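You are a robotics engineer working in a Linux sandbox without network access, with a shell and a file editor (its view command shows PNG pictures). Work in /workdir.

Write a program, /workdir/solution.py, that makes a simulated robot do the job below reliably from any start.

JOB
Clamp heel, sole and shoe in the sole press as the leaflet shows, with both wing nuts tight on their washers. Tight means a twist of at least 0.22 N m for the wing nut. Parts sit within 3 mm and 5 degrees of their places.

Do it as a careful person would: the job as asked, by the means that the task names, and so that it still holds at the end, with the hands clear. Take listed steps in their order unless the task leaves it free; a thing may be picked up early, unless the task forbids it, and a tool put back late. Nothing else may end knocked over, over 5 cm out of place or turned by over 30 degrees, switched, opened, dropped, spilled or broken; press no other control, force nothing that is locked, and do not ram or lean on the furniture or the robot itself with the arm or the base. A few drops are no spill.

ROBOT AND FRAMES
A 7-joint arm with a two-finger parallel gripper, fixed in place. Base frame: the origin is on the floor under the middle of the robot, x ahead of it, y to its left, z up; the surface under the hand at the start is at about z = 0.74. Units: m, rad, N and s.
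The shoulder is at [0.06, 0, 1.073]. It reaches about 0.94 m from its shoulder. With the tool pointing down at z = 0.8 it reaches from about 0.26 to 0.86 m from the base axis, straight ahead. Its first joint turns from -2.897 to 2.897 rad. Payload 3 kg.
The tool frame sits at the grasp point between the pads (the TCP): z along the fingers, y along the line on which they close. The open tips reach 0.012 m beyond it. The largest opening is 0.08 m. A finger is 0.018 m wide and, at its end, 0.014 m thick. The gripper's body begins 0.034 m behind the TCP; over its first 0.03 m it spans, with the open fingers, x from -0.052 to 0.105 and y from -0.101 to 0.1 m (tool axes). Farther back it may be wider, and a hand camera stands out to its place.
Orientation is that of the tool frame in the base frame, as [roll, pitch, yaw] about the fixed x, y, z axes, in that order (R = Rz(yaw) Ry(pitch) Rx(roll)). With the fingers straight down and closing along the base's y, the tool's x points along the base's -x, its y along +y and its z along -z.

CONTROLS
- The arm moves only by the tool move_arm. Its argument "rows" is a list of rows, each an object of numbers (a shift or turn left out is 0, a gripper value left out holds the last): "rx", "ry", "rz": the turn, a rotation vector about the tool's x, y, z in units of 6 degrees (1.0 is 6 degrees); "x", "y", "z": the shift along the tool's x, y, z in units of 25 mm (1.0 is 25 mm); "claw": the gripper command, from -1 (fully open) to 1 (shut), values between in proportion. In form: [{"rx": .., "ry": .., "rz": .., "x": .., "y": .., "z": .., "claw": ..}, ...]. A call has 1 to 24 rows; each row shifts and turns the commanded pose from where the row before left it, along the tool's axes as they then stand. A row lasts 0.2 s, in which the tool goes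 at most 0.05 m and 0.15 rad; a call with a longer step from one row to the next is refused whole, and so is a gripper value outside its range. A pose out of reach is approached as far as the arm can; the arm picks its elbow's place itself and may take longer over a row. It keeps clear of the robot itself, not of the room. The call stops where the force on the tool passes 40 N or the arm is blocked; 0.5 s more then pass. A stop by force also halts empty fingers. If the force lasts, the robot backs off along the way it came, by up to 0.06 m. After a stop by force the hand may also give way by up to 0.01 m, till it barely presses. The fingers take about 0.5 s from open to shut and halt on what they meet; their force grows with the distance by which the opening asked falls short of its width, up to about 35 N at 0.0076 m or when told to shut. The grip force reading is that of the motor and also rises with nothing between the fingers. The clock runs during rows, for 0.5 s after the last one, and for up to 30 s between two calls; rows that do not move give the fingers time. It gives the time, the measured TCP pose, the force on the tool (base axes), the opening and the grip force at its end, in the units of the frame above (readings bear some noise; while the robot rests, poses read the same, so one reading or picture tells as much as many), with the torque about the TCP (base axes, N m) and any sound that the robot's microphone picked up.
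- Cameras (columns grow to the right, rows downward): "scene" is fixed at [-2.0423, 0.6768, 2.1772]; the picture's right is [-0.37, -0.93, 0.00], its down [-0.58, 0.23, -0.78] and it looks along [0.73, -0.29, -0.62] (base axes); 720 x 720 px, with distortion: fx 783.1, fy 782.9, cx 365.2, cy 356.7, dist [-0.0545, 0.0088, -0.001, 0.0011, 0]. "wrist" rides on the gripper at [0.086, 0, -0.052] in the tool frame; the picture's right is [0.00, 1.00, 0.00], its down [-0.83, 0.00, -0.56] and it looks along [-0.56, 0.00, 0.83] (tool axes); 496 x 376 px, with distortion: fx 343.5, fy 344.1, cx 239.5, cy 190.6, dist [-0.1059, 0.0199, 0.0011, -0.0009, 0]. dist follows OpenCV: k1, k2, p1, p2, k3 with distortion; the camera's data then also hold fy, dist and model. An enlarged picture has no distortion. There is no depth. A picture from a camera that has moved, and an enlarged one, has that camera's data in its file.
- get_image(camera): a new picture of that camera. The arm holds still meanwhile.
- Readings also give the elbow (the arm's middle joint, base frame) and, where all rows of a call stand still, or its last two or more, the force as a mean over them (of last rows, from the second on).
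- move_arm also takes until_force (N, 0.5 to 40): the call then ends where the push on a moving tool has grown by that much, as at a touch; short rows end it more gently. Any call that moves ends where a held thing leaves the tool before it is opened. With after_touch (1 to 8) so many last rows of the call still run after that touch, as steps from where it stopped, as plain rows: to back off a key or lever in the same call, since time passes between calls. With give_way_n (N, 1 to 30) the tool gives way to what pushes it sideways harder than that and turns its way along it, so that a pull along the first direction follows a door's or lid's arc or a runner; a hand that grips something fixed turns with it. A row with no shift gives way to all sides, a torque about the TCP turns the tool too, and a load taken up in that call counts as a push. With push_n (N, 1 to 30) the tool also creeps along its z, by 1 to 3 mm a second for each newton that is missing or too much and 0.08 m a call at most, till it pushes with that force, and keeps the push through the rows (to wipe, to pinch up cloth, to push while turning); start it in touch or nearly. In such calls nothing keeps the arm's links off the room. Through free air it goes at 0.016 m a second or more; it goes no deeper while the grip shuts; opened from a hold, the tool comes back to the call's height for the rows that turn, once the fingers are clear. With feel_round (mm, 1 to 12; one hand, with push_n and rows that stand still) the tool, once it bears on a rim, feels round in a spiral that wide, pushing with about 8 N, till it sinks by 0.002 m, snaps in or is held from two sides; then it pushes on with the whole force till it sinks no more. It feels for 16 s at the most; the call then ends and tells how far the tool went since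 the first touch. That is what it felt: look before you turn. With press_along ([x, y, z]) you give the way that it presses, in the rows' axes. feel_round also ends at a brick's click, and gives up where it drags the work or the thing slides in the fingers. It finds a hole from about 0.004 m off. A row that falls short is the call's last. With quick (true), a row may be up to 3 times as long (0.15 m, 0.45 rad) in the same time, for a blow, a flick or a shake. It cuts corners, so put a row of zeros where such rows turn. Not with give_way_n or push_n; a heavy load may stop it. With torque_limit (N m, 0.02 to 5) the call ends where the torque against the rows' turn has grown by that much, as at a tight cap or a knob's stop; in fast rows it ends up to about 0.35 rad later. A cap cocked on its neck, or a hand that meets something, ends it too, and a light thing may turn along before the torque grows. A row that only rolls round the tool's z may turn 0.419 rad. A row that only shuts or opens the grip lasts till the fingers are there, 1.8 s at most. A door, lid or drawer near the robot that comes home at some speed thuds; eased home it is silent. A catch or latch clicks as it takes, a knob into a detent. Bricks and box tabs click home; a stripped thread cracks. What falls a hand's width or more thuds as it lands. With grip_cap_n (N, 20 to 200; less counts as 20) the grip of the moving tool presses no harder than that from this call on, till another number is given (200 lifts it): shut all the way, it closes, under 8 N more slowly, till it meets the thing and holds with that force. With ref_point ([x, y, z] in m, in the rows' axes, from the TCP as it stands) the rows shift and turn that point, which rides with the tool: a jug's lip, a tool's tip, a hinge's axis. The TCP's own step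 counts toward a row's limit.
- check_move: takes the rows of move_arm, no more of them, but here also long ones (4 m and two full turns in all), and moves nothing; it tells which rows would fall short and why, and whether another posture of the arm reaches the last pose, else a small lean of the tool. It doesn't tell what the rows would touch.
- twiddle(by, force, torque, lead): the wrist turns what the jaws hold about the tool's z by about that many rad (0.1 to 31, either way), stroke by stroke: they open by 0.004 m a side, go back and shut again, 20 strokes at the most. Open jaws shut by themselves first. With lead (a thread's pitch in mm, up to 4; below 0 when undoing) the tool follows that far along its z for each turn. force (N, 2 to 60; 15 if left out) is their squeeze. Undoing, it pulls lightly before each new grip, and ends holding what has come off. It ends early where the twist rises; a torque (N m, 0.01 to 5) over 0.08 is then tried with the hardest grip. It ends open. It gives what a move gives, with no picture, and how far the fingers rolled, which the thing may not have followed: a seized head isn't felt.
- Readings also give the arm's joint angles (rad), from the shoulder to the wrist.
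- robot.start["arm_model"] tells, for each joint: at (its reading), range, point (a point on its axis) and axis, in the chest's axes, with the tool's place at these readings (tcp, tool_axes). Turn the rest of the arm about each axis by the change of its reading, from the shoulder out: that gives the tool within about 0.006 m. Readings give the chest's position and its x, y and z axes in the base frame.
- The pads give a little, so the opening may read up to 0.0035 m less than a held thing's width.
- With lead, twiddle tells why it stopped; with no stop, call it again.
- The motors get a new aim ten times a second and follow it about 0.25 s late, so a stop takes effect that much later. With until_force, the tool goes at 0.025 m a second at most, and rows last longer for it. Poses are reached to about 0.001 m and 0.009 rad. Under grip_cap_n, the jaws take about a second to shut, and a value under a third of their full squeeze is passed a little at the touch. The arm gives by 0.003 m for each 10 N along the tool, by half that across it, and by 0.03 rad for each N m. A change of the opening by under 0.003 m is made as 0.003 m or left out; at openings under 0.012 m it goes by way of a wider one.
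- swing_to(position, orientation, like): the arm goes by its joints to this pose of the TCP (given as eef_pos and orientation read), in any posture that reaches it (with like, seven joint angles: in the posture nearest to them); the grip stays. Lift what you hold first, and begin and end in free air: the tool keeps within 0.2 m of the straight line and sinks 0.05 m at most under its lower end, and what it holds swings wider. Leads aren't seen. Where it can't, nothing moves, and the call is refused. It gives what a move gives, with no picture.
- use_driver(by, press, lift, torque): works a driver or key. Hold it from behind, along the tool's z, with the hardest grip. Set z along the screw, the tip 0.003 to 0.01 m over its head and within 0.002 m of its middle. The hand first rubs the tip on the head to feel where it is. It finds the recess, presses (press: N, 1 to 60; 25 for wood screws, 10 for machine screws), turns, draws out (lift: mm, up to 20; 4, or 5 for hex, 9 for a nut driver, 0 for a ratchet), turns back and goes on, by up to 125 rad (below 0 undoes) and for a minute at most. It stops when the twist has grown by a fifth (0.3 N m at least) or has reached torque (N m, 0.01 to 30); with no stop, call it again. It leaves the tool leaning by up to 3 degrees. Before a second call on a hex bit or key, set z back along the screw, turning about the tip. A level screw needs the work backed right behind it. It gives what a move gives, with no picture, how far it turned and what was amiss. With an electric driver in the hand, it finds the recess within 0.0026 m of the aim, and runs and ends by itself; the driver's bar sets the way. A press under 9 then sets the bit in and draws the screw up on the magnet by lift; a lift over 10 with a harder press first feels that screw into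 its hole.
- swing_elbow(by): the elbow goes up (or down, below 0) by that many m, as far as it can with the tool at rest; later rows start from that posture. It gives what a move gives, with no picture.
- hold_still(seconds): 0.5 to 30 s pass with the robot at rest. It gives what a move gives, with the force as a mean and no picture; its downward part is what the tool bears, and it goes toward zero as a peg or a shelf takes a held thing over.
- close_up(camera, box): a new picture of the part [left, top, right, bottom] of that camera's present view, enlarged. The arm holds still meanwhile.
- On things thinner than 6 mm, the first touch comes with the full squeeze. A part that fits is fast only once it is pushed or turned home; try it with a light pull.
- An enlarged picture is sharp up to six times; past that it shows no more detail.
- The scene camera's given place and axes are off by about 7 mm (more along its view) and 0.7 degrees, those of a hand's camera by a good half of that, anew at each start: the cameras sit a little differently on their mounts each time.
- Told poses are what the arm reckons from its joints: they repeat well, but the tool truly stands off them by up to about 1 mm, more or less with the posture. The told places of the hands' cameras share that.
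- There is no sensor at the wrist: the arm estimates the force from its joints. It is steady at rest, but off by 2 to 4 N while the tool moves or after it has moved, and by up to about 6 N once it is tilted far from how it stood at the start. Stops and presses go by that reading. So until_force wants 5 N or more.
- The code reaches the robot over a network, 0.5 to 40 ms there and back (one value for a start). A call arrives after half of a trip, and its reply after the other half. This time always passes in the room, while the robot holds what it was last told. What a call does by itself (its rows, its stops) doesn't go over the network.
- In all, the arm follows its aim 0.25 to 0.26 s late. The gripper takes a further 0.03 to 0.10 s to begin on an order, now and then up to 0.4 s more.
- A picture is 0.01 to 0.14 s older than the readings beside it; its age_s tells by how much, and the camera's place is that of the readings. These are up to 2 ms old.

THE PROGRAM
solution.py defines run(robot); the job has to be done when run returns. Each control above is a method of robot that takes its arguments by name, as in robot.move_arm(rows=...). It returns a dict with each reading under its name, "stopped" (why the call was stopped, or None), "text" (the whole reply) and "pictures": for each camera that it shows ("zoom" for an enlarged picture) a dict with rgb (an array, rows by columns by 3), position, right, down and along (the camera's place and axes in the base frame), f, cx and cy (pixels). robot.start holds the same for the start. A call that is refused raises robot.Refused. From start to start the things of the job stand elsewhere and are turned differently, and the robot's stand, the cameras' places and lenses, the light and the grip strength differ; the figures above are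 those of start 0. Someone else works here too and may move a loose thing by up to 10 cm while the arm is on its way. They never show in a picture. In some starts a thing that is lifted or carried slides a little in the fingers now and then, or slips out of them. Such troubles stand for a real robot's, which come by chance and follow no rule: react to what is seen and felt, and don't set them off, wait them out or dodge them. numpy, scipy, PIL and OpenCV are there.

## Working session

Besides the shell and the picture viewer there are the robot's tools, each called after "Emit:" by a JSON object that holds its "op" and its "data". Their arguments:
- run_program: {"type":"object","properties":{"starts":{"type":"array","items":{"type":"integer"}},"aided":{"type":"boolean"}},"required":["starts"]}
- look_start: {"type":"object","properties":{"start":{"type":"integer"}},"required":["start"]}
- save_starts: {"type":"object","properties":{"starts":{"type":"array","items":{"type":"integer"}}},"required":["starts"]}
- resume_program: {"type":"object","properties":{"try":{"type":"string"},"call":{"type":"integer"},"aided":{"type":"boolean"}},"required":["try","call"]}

Start 0 reads:
time: 0.0
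eef_pos: [0.4358, 0.1002, 0.9955]
orientation: [3.14, 0.0, 3.14]
contact_force: [0.0, 0.0, 0.0]
moment: [0.0, 0.0, 0.0]
opening: 0.0801
grasp_force: 0.0
joint angles: [0.239, -0.38, 0.023, 2.681, 0.014, 0.841, 0.253]
elbow: [0.02, -0.0081, 1.3969]
chest position: [-0.0, -0.0, 1.0728]
chest axes: [[1.0, 0.0, 0.0], [0.0, 1.0, 0.0], [0.0, 0.0, 1.0]]
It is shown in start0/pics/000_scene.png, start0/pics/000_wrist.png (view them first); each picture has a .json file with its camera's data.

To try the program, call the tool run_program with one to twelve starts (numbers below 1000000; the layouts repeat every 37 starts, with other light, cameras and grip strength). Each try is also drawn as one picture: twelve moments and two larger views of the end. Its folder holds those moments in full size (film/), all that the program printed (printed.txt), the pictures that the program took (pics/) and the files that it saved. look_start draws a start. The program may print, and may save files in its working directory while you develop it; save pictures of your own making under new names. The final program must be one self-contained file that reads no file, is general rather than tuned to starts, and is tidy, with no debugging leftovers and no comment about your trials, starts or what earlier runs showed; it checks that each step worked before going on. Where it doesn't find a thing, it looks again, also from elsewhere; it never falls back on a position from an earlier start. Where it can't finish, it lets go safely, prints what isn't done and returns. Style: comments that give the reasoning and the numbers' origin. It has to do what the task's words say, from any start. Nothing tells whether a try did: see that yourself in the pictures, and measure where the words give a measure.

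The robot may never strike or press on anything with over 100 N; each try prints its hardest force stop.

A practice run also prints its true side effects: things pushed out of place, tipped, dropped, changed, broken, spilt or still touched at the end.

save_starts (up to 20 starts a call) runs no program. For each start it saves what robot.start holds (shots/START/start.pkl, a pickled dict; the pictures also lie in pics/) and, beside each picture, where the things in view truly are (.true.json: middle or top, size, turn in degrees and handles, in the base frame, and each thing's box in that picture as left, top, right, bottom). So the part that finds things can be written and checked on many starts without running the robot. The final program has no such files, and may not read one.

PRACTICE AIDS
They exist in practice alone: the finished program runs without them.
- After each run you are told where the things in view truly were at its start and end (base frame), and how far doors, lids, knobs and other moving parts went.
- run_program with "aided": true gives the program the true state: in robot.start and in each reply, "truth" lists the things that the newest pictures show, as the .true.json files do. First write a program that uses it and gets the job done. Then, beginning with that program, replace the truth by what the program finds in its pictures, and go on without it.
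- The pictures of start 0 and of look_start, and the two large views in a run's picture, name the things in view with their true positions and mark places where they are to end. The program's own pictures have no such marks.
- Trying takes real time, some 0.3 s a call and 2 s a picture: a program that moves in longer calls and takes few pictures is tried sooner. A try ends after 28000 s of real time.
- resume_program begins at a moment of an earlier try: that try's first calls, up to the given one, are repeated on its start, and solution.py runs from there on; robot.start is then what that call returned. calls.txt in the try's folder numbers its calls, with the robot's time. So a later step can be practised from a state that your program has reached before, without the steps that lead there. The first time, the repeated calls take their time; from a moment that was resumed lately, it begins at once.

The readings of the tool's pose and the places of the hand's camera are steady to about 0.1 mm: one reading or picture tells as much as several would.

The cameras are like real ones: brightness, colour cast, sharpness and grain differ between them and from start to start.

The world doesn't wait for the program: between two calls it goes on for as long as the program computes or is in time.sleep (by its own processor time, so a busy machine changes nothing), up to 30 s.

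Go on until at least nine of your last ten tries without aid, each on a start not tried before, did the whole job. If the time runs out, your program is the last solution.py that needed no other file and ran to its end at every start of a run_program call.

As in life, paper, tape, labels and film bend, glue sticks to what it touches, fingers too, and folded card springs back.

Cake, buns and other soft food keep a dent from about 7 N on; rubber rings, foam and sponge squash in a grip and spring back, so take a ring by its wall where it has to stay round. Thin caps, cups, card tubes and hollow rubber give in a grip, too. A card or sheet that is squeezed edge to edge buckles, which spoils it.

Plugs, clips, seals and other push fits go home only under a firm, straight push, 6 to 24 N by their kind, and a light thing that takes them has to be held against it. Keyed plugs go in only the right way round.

```bash
cd /workdir; ls -laR . | head -50; cat start0/pics/*.json; nproc; free -g; python3 -c "import cv2,scipy,numpy;print(cv2.__version__,scipy.__version__,numpy.__version__)"
```

```text
.:
total 16
drwxr-xr-x  4 agent agent 4096 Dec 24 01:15 .
drwxr-xr-x 22 root  root  4096 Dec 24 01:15 ..
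drwxr-xr-x  2 agent agent 4096 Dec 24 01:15 pics
drwxr-xr-x  3 agent agent 4096 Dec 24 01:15 start0

./pics:
total 8
drwxr-xr-x 2 agent agent 4096 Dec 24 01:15 .
drwxr-xr-x 4 agent agent 4096 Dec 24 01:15 ..

./start0:
total 12
drwxr-xr-x 3 agent agent 4096 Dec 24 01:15 .
drwxr-xr-x 4 agent agent 4096 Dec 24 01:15 ..
drwxr-xr-x 2 agent agent 4096 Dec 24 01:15 pics

./start0/pics:
total 948
drwxr-xr-x 2 agent agent   4096 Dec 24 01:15 .
drwxr-xr-x 3 agent agent   4096 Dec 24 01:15 ..
-rw-r--r-- 1 agent agent    277 Jan  1  1970 000_scene.json
-rw-r--r-- 1 agent agent 728450 Jan  1  1970 000_scene.png
-rw-r--r-- 1 agent agent    274 Jan  1  1970 000_wrist.json
-rw-r--r-- 1 agent agent 221690 Jan  1  1970 000_wrist.png
{"position": [-2.0423, 0.6768, 2.1772], "right": [-0.3668, -0.9303, 0.0], "down": [-0.5788, 0.2282, -0.7829], "along": [0.7283, -0.2872, -0.6222], "f": 783.1, "cx": 365.2, "cy": 356.7, "fy": 782.9, "dist": [-0.0545, 0.0088, -0.001, 0.0011, 0], "model": "radial", "age_s": 0.09}{"position": [0.3499, 0.1009, 1.0474], "right": [0.0018, 1.0, 0.0025], "down": [0.8271, -0.0028, 0.5621], "along": [0.5622, 0.0012, -0.8271], "f": 343.5, "cx": 239.5, "cy": 190.6, "fy": 344.1, "dist": [-0.1059, 0.0199, 0.0011, -0.0009, 0], "model": "radial", "age_s": 0.086}2
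               total        used        free      shared  buff/cache   available
Mem:               3           0           3           0           0           3
Swap:              0           0           0
4.12.0 1.16.1 2.3.5
```

View /workdir/start0/pics/000_scene.png

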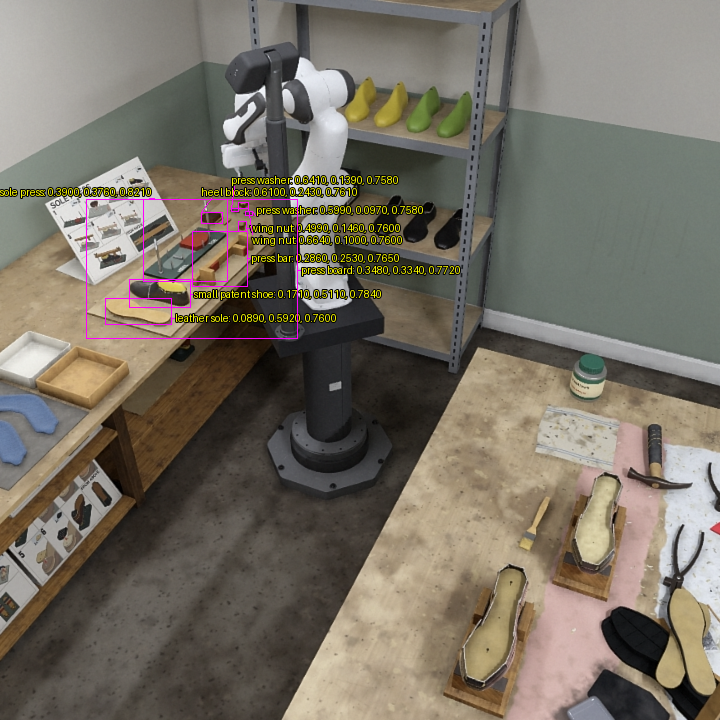

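View /workdir/start0/pics/000_wrist.png

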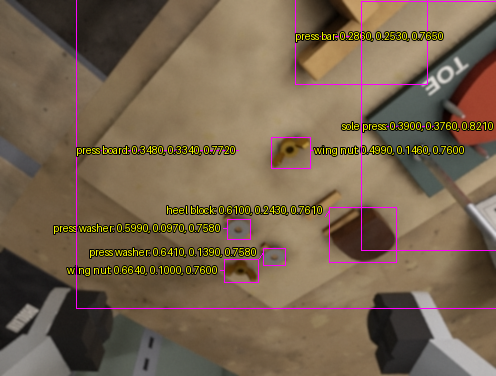

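Emit:
{"op": "save_starts", "data": {"starts": [0,1,2,3,4,5,6,7,8,9,10,11,12,13,14,15,16,17,18,19]}}

```text
shots/0: start.pkl, pics/000_scene.true.json, pics/000_wrist.true.json
shots/1: start.pkl, pics/000_scene.true.json, pics/000_wrist.true.json
shots/2: start.pkl, pics/000_scene.true.json, pics/000_wrist.true.json
shots/3: start.pkl, pics/000_scene.true.json, pics/000_wrist.true.json
shots/4: start.pkl, pics/000_scene.true.json, pics/000_wrist.true.json
shots/5: start.pkl, pics/000_scene.true.json, pics/000_wrist.true.json
shots/6: start.pkl, pics/000_scene.true.json, pics/000_wrist.true.json
shots/7: start.pkl, pics/000_scene.true.json, pics/000_wrist.true.json
shots/8: start.pkl, pics/000_scene.true.json, pics/000_wrist.true.json
shots/9: start.pkl, pics/000_scene.true.json, pics/000_wrist.true.json
shots/10: start.pkl, pics/000_scene.true.json, pics/000_wrist.true.json
shots/11: start.pkl, pics/000_scene.true.json, pics/000_wrist.true.json
shots/12: start.pkl, pics/000_scene.true.json, pics/000_wrist.true.json
shots/13: start.pkl, pics/000_scene.true.json, pics/000_wrist.true.json
shots/14: start.pkl, pics/000_scene.true.json, pics/000_wrist.true.json
shots/15: start.pkl, pics/000_scene.true.json, pics/000_wrist.true.json
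shots/16: start.pkl, pics/000_scene.true.json, pics/000_wrist.true.json
shots/17: start.pkl, pics/000_scene.true.json, pics/000_wrist.true.json
shots/18: start.pkl, pics/000_scene.true.json, pics/000_wrist.true.json
shots/19: start.pkl, pics/000_scene.true.json, pics/000_wrist.true.json
```

Emit:
{"op": "look_start", "data": {"start": 1}}

```text
time: 0.0
eef_pos: [0.4868, 0.2501, 1.0328]
orientation: [-3.14, 0.0, 3.14]
contact_force: [0.0, 0.0, 0.0]
moment: [0.0, 0.0, 0.0]
opening: 0.0799
grasp_force: 0.1
joint angles: [0.529, -0.112, 0.002, 2.304, -0.002, 0.951, 0.532]
elbow: [0.0999, 0.0241, 1.3958]
chest position: [0.0001, -0.0, 1.0729]
chest axes: [[1.0, -0.0002, 0.0], [0.0002, 1.0, 0.0], [0.0, 0.0, 1.0]]
pictures: runs/002_start1/pics/000_scene.png, runs/002_start1/pics/000_wrist.png
```

```bash
cd /workdir; cat shots/0/pics/000_scene.true.json; echo; cat shots/0/pics/000_wrist.true.json; echo; ls shots/0/pics; python3 -c "
import pickle
d=pickle.load(open('shots/0/start.pkl','rb'))
for k,v in d.items():
    if k!='pictures': print(k,v)
for k,v in d['pictures'].items():
    print(k,{a:(b if a!='rgb' else b.shape) for a,b in v.items()})
"
```

```text
{"time_s": 0.0, "things": [{"name": "heel block", "centre": [0.61, 0.243, 0.761], "size": [0.064, 0.058, 0.016], "yaw": -138.0, "tilt": 8, "foot_top_z": [0.749, 0.774], "box": [201, 212, 222, 223]}, {"name": "leather sole", "centre": [0.089, 0.592, 0.76], "size": [0.238, 0.081, 0.006], "yaw": 45.0, "tilt": 0, "foot_top_z": [0.757, 0.763], "box": [105, 298, 171, 324]}, {"name": "small patent shoe", "centre": [0.171, 0.511, 0.784], "size": [0.228, 0.072, 0.07], "yaw": 45.0, "tilt": 0, "foot_top_z": [0.749, 0.819], "box": [129, 279, 190, 307]}, {"name": "press bar", "centre": [0.286, 0.253, 0.765], "size": [0.336, 0.032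, 0.067], "yaw": -45.0, "tilt": 90, "foot_top_z": [0.749, 0.781], "box": [192, 231, 247, 286]}, {"name": "press washer", "centre": [0.641, 0.139, 0.758], "size": [0.026, 0.026, 0.002], "yaw": -45.0, "tilt": 0, "foot_top_z": [0.757, 0.759], "box": [231, 208, 238, 211]}, {"name": "press washer", "centre": [0.599, 0.097, 0.758], "size": [0.026, 0.026, 0.002], "yaw": -45.0, "tilt": 0, "foot_top_z": [0.757, 0.759], "box": [245, 211, 252, 215]}, {"name": "wing nut", "centre": [0.499, 0.146, 0.76], "size": [0.042, 0.017, 0.023], "yaw": -51.0, "tilt": 0, "foot_top_z": [0.749, 0.772], "box": [238, 221, 246, 231]}, {"name": "wing nut", "centre": [0.664, 0.1, 0.76], "size": [0.042, 0.017, 0.023], "yaw": 73.0, "tilt": 0, "foot_top_z": [0.749, 0.772], "box": [238, 202, 248, 208]}, {"name": "press board", "centre": [0.348, 0.334, 0.772], "size": [0.84, 0.32, 0.065], "yaw": -45.0, "tilt": 0, "foot_top_z": [0.74, 0.805], "box": [86, 199, 297, 338]}, {"name": "sole press", "centre": [0.39, 0.376, 0.821], "size": [0.34, 0.12, 0.145], "yaw": -45.0, "tilt": 0, "foot_top_z": [0.749, 0.893], "box": [143, 199, 227, 281]}]}
{"time_s": 0.0, "things": [{"name": "heel block", "centre": [0.61, 0.243, 0.761], "size": [0.064, 0.058, 0.016], "yaw": -138.0, "tilt": 8, "foot_top_z": [0.749, 0.774], "box": [329, 207, 396, 262]}, {"name": "leather sole", "centre": [0.089, 0.592, 0.76], "size": [0.238, 0.081, 0.006], "yaw": 45.0, "tilt": 0, "foot_top_z": [0.757, 0.763]}, {"name": "small patent shoe", "centre": [0.171, 0.511, 0.784], "size": [0.228, 0.072, 0.07], "yaw": 45.0, "tilt": 0, "foot_top_z": [0.749, 0.819]}, {"name": "press bar", "centre": [0.286, 0.253, 0.765], "size": [0.336, 0.032, 0.067], "yaw": -45.0, "tilt": 90, "foot_top_z": [0.749, 0.781], "box": [295, -16, 427, 84]}, {"name": "press washer",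 "centre": [0.641, 0.139, 0.758], "size": [0.026, 0.026, 0.002], "yaw": -45.0, "tilt": 0, "foot_top_z": [0.757, 0.759], "box": [263, 248, 285, 265]}, {"name": "press washer", "centre": [0.599, 0.097, 0.758], "size": [0.026, 0.026, 0.002], "yaw": -45.0, "tilt": 0, "foot_top_z": [0.757, 0.759], "box": [227, 219, 250, 239]}, {"name": "wing nut", "centre": [0.499, 0.146, 0.76], "size": [0.042, 0.017, 0.023], "yaw": -51.0, "tilt": 0, "foot_top_z": [0.749, 0.772], "box": [271, 137, 310, 168]}, {"name": "wing nut", "centre": [0.664, 0.1, 0.76], "size": [0.042, 0.017, 0.023], "yaw": 73.0, "tilt": 0, "foot_top_z": [0.749, 0.772], "box": [224, 259, 258, 282]}, {"name": "press board", "centre": [0.348, 0.334, 0.772], "size": [0.84, 0.32, 0.065], "yaw": -45.0, "tilt": 0, "foot_top_z": [0.74, 0.805], "box": [76, -13, 504, 308]}, {"name": "sole press", "centre": [0.39, 0.376, 0.821], "size": [0.34, 0.12, 0.145], "yaw": -45.0, "tilt": 0, "foot_top_z": [0.749, 0.893], "box": [361, 1, 506, 250]}]}
000_scene.json
000_scene.png
000_scene.true.json
000_wrist.json
000_wrist.png
000_wrist.true.json
stopped None
text time: 0.0
eef_pos: [0.4358, 0.1002, 0.9955]
orientation: [3.14, 0.0, 3.14]
contact_force: [0.0, 0.0, 0.0]
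moment: [0.0, 0.0, 0.0]
opening: 0.0801
grasp_force: 0.0
joint angles: [0.239, -0.38, 0.023, 2.681, 0.014, 0.841, 0.253]
elbow: [0.02, -0.0081, 1.3969]
chest position: [-0.0, -0.0, 1.0728]
chest axes: [[1.0, 0.0, 0.0], [0.0, 1.0, 0.0], [0.0, 0.0, 1.0]]
time 0.0
eef_pos [0.4358, 0.1002, 0.9955]
orientation [3.14, 0.0, 3.14]
contact_force [0.0, 0.0, 0.0]
moment [0.0, 0.0, 0.0]
opening 0.0801
grasp_force 0.0
joint angles [0.239, -0.38, 0.023, 2.681, 0.014, 0.841, 0.253]
elbow [0.02, -0.0081, 1.3969]
chest position [-0.0, -0.0, 1.0728]
chest axes [[1.0, 0.0, 0.0], [0.0, 1.0, 0.0], [0.0, 0.0, 1.0]]
arm_model {'at': [0.23859, -0.38031, 0.02217, 2.6803, 0.01326, 0.84142, 0.25237], 'range': [[-2.86234, 2.86234], [-1.72788, 1.72788], [-2.86234, 2.86234], [0.10472, 3.03687], [-2.86234, 2.86234], [-0.57596, 3.12414], [-3.64774, 2.07694]], 'point': [[0.06, 0.0, 0.0], [0.06, 0.0, 0.0], [-0.054, -0.0277, 0.2934], [0.02, -0.0078, 0.324], [0.3503, 0.0781, 0.1297], [0.3503, 0.0781, 0.1297], [0.4355, 0.1001, 0.0227]], 'axis': [[0.0, 0.0, 1.0], [-0.2364, 0.9717, 0.0], [-0.3606, -0.0877, 0.9286], [-0.2563, 0.9666, -0.0082], [0.7221, 0.1858, -0.6664], [-0.2477, 0.9688, 0.0017], [-0.0004, 0.0016, -1.0]], 'slides': [False, False, False, False, False, False, False], 'tcp': [0.4355, 0.1002, -0.0773], 'tool_axes': [[-1.0, 0.0021, 0.0004], [0.0021, 1.0, 0.0016], [-0.0004, 0.0016, -1.0]]}
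scene {'position': array([-2.0423,  0.6768,  2.1772]), 'right': array([-0.3668, -0.9303,  0.    ]), 'down': array([-0.5788,  0.2282, -0.7829]), 'along': array([ 0.7283, -0.2872, -0.6222]), 'f': 783.1, 'cx': 365.2, 'cy': 356.7, 'fy': 782.9, 'dist': array([-0.0545,  0.0088, -0.001 ,  0.0011,  0.    ]), 'model': 'radial', 'age_s': 0.09, 'rgb': (720, 720, 3)}
wrist {'position': array([0.3499, 0.1009, 1.0474]), 'right': array([0.0018, 1.    , 0.0025]), 'down': array([ 0.8271, -0.0028,  0.5621]), 'along': array([ 0.5622,  0.0012, -0.8271]), 'f': 343.5, 'cx': 239.5, 'cy': 190.6, 'fy': 344.1, 'dist': array([-0.1059,  0.0199,  0.0011, -0.0009,  0.    ]), 'model': 'radial', 'age_s': 0.086, 'rgb': (376, 496, 3)}
```

View /workdir/runs/002_start1/pics/000_scene.png

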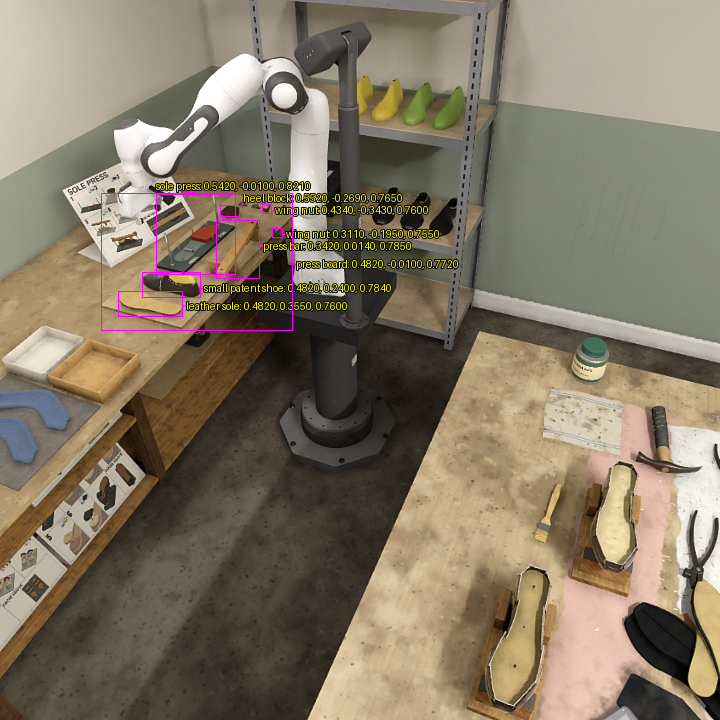

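View /workdir/runs/002_start1/pics/000_wrist.png

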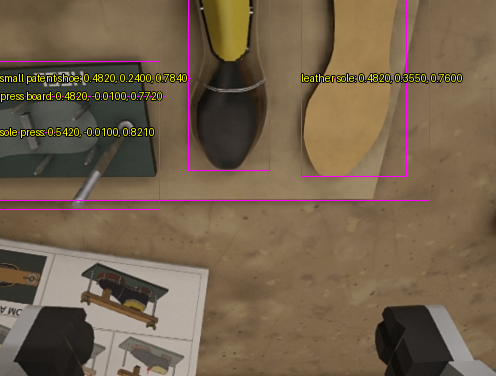

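Emit:
{"op": "save_starts", "data": {"starts": [20,21,22,23,24,25,26,27,28,29,30,31,32,33,34,35,36,37,38,39]}}

```text
shots/20: start.pkl, pics/000_scene.true.json, pics/000_wrist.true.json
shots/21: start.pkl, pics/000_scene.true.json, pics/000_wrist.true.json
shots/22: start.pkl, pics/000_scene.true.json, pics/000_wrist.true.json
shots/23: start.pkl, pics/000_scene.true.json, pics/000_wrist.true.json
shots/24: start.pkl, pics/000_scene.true.json, pics/000_wrist.true.json
shots/25: start.pkl, pics/000_scene.true.json, pics/000_wrist.true.json
shots/26: start.pkl, pics/000_scene.true.json, pics/000_wrist.true.json
shots/27: start.pkl, pics/000_scene.true.json, pics/000_wrist.true.json
shots/28: start.pkl, pics/000_scene.true.json, pics/000_wrist.true.json
shots/29: start.pkl, pics/000_scene.true.json, pics/000_wrist.true.json
shots/30: start.pkl, pics/000_scene.true.json, pics/000_wrist.true.json
shots/31: start.pkl, pics/000_scene.true.json, pics/000_wrist.true.json
shots/32: start.pkl, pics/000_scene.true.json, pics/000_wrist.true.json
shots/33: start.pkl, pics/000_scene.true.json, pics/000_wrist.true.json
shots/34: start.pkl, pics/000_scene.true.json, pics/000_wrist.true.json
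shots/35: start.pkl, pics/000_scene.true.json, pics/000_wrist.true.json
shots/36: start.pkl, pics/000_scene.true.json, pics/000_wrist.true.json
shots/37: start.pkl, pics/000_scene.true.json, pics/000_wrist.true.json
shots/38: start.pkl, pics/000_scene.true.json, pics/000_wrist.true.json
shots/39: start.pkl, pics/000_scene.true.json, pics/000_wrist.true.json
```

```bash
cd /workdir; cat > tab.py <<'E'
import json,pickle,numpy as np
for s in range(40):
    t=json.load(open(f'shots/{s}/pics/000_scene.true.json'))['things']
    d=pickle.load(open(f'shots/{s}/start.pkl','rb'))
    b=[x for x in t if x['name']=='press board'][0]
    p=[x for x in t if x['name']=='sole press'][0]
    a=np.radians(b['yaw']);R=np.array([[np.cos(a),np.sin(a)],[-np.sin(a),np.cos(a)]])
    sc=d['pictures']['scene']
    print(s,'board',b['centre'],b['yaw'],b['size'],'eef',d['eef_pos'],d['orientation'],'robot in board',(R@-np.array(b['centre'][:2])).round(3),'cam in board',(R@(sc['position'][:2]-np.array(b['centre'][:2]))).round(3), (R@sc['along'][:2]).round(3))
    for x in t:
        if x is b: continue
        print('     ',x['name'].ljust(18),(R@(np.array(x['centre'][:2])-b['centre'][:2])).round(3),x['centre'][2],(x['yaw']-b['yaw']+180)%360-180,x['tilt'],x['size'],x['foot_top_z'],[k for k in x if k not in('name','centre','size','yaw','tilt','foot_top_z','box')] or '')
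E
python3 tab.py > tab.txt; head -90 tab.txt; grep board tab.txt
```

```text
0 board [0.348, 0.334, 0.772] -45.0 [0.84, 0.32, 0.065] eef [0.4358, 0.1002, 0.9955] [3.14, 0.0, 3.14] robot in board [-0.01  -0.482] cam in board [-1.933 -1.448] [0.718 0.312]
      heel block         [0.25  0.121] 0.761 -93.0 8 [0.064, 0.058, 0.016] [0.749, 0.774] 
      leather sole       [-0.366 -0.001] 0.76 90.0 0 [0.238, 0.081, 0.006] [0.757, 0.763] 
      small patent shoe  [-0.25  0.  ] 0.784 90.0 0 [0.228, 0.072, 0.07] [0.749, 0.819] 
      press bar          [ 0.013 -0.101] 0.765 0.0 90 [0.336, 0.032, 0.067] [0.749, 0.781] 
      press washer       [0.345 0.069] 0.758 0.0 0 [0.026, 0.026, 0.002] [0.757, 0.759] 
      press washer       [0.345 0.01 ] 0.758 0.0 0 [0.026, 0.026, 0.002] [0.757, 0.759] 
      wing nut           [ 0.24  -0.026] 0.76 -6.0 0 [0.042, 0.017, 0.023] [0.749, 0.772] 
      wing nut           [0.389 0.058] 0.76 118.0 0 [0.042, 0.017, 0.023] [0.749, 0.772] 
      sole press         [0.    0.059] 0.821 0.0 0 [0.34, 0.12, 0.145] [0.749, 0.893] 
1 board [0.482, -0.01, 0.772] -90.0 [0.84, 0.32, 0.065] eef [0.4868, 0.2501, 1.0328] [-3.14, 0.0, 3.14] robot in board [-0.01  -0.482] cam in board [-1.627 -1.299] [0.698 0.277]
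      heel block         [0.259 0.07 ] 0.765 90.0 0 [0.064, 0.058, 0.016] [0.757, 0.773] 
      leather sole       [-0.365  0.   ] 0.76 90.0 0 [0.238, 0.081, 0.006] [0.757, 0.763] 
      small patent shoe  [-0.25  0.  ] 0.784 90.0 0 [0.228, 0.072, 0.07] [0.749, 0.819] 
      press bar          [-0.024 -0.14 ] 0.785 -170.0 2 [0.336, 0.032, 0.067] [0.746, 0.824] 
      wing nut           [ 0.185 -0.171] 0.755 94.0 42 [0.042, 0.017, 0.023] [0.732, 0.778] 
      wing nut           [ 0.333 -0.048] 0.76 -15.0 0 [0.042, 0.017, 0.023] [0.749, 0.772] 
      sole press         [0.   0.06] 0.821 0.0 0 [0.34, 0.12, 0.145] [0.749, 0.893] 
2 board [0.419, 0.334, 0.772] -45.0 [0.84, 0.32, 0.065] eef [0.3673, 0.1284, 1.0799] [3.141, 0.0, -3.141] robot in board [-0.06  -0.532] cam in board [-1.354 -0.855] [0.678 0.045]
      heel block         [0.259 0.069] 0.765 90.0 0 [0.064, 0.058, 0.016] [0.757, 0.773] 
      leather sole       [-0.366 -0.001] 0.76 90.0 0 [0.238, 0.081, 0.006] [0.757, 0.763] 
      small patent shoe  [-0.25  0.  ] 0.784 90.0 0 [0.228, 0.072, 0.07] [0.749, 0.819] 
      press bar          [ 0.   -0.11] 0.789 0.0 0 [0.336, 0.032, 0.067] [0.756, 0.823] 
      press washer       [0.345 0.069] 0.758 0.0 0 [0.026, 0.026, 0.002] [0.757, 0.759] 
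      press washer       [0.345 0.01 ] 0.758 0.0 0 [0.026, 0.026, 0.002] [0.757, 0.759] 
      wing nut           [ 0.252 -0.034] 0.76 -177.0 0 [0.042, 0.017, 0.023] [0.749, 0.772] 
      wing nut           [0.285 0.142] 0.76 46.0 0 [0.042, 0.017, 0.023] [0.749, 0.772] 
      sole press         [0.    0.059] 0.821 0.0 0 [0.34, 0.12, 0.145] [0.749, 0.893] 
0 board [0.348, 0.334, 0.772] -45.0 [0.84, 0.32, 0.065] eef [0.4358, 0.1002, 0.9955] [3.14, 0.0, 3.14] robot in board [-0.01  -0.482] cam in board [-1.933 -1.448] [0.718 0.312]
1 board [0.482, -0.01, 0.772] -90.0 [0.84, 0.32, 0.065] eef [0.4868, 0.2501, 1.0328] [-3.14, 0.0, 3.14] robot in board [-0.01  -0.482] cam in board [-1.627 -1.299] [0.698 0.277]
2 board [0.419, 0.334, 0.772] -45.0 [0.84, 0.32, 0.065] eef [0.3673, 0.1284, 1.0799] [3.141, 0.0, -3.141] robot in board [-0.06  -0.532] cam in board [-1.354 -0.855] [0.678 0.045]Traceback (most recent call last):
  File "/workdir/tab.py", line 6, in <module>
    p=[x for x in t if x['name']=='sole press'][0]
      ~~~~~~~~~~~~~~~~~~~~~~~~~~~~~~~~~~~~~~~~~^^^
IndexError: list index out of range
```

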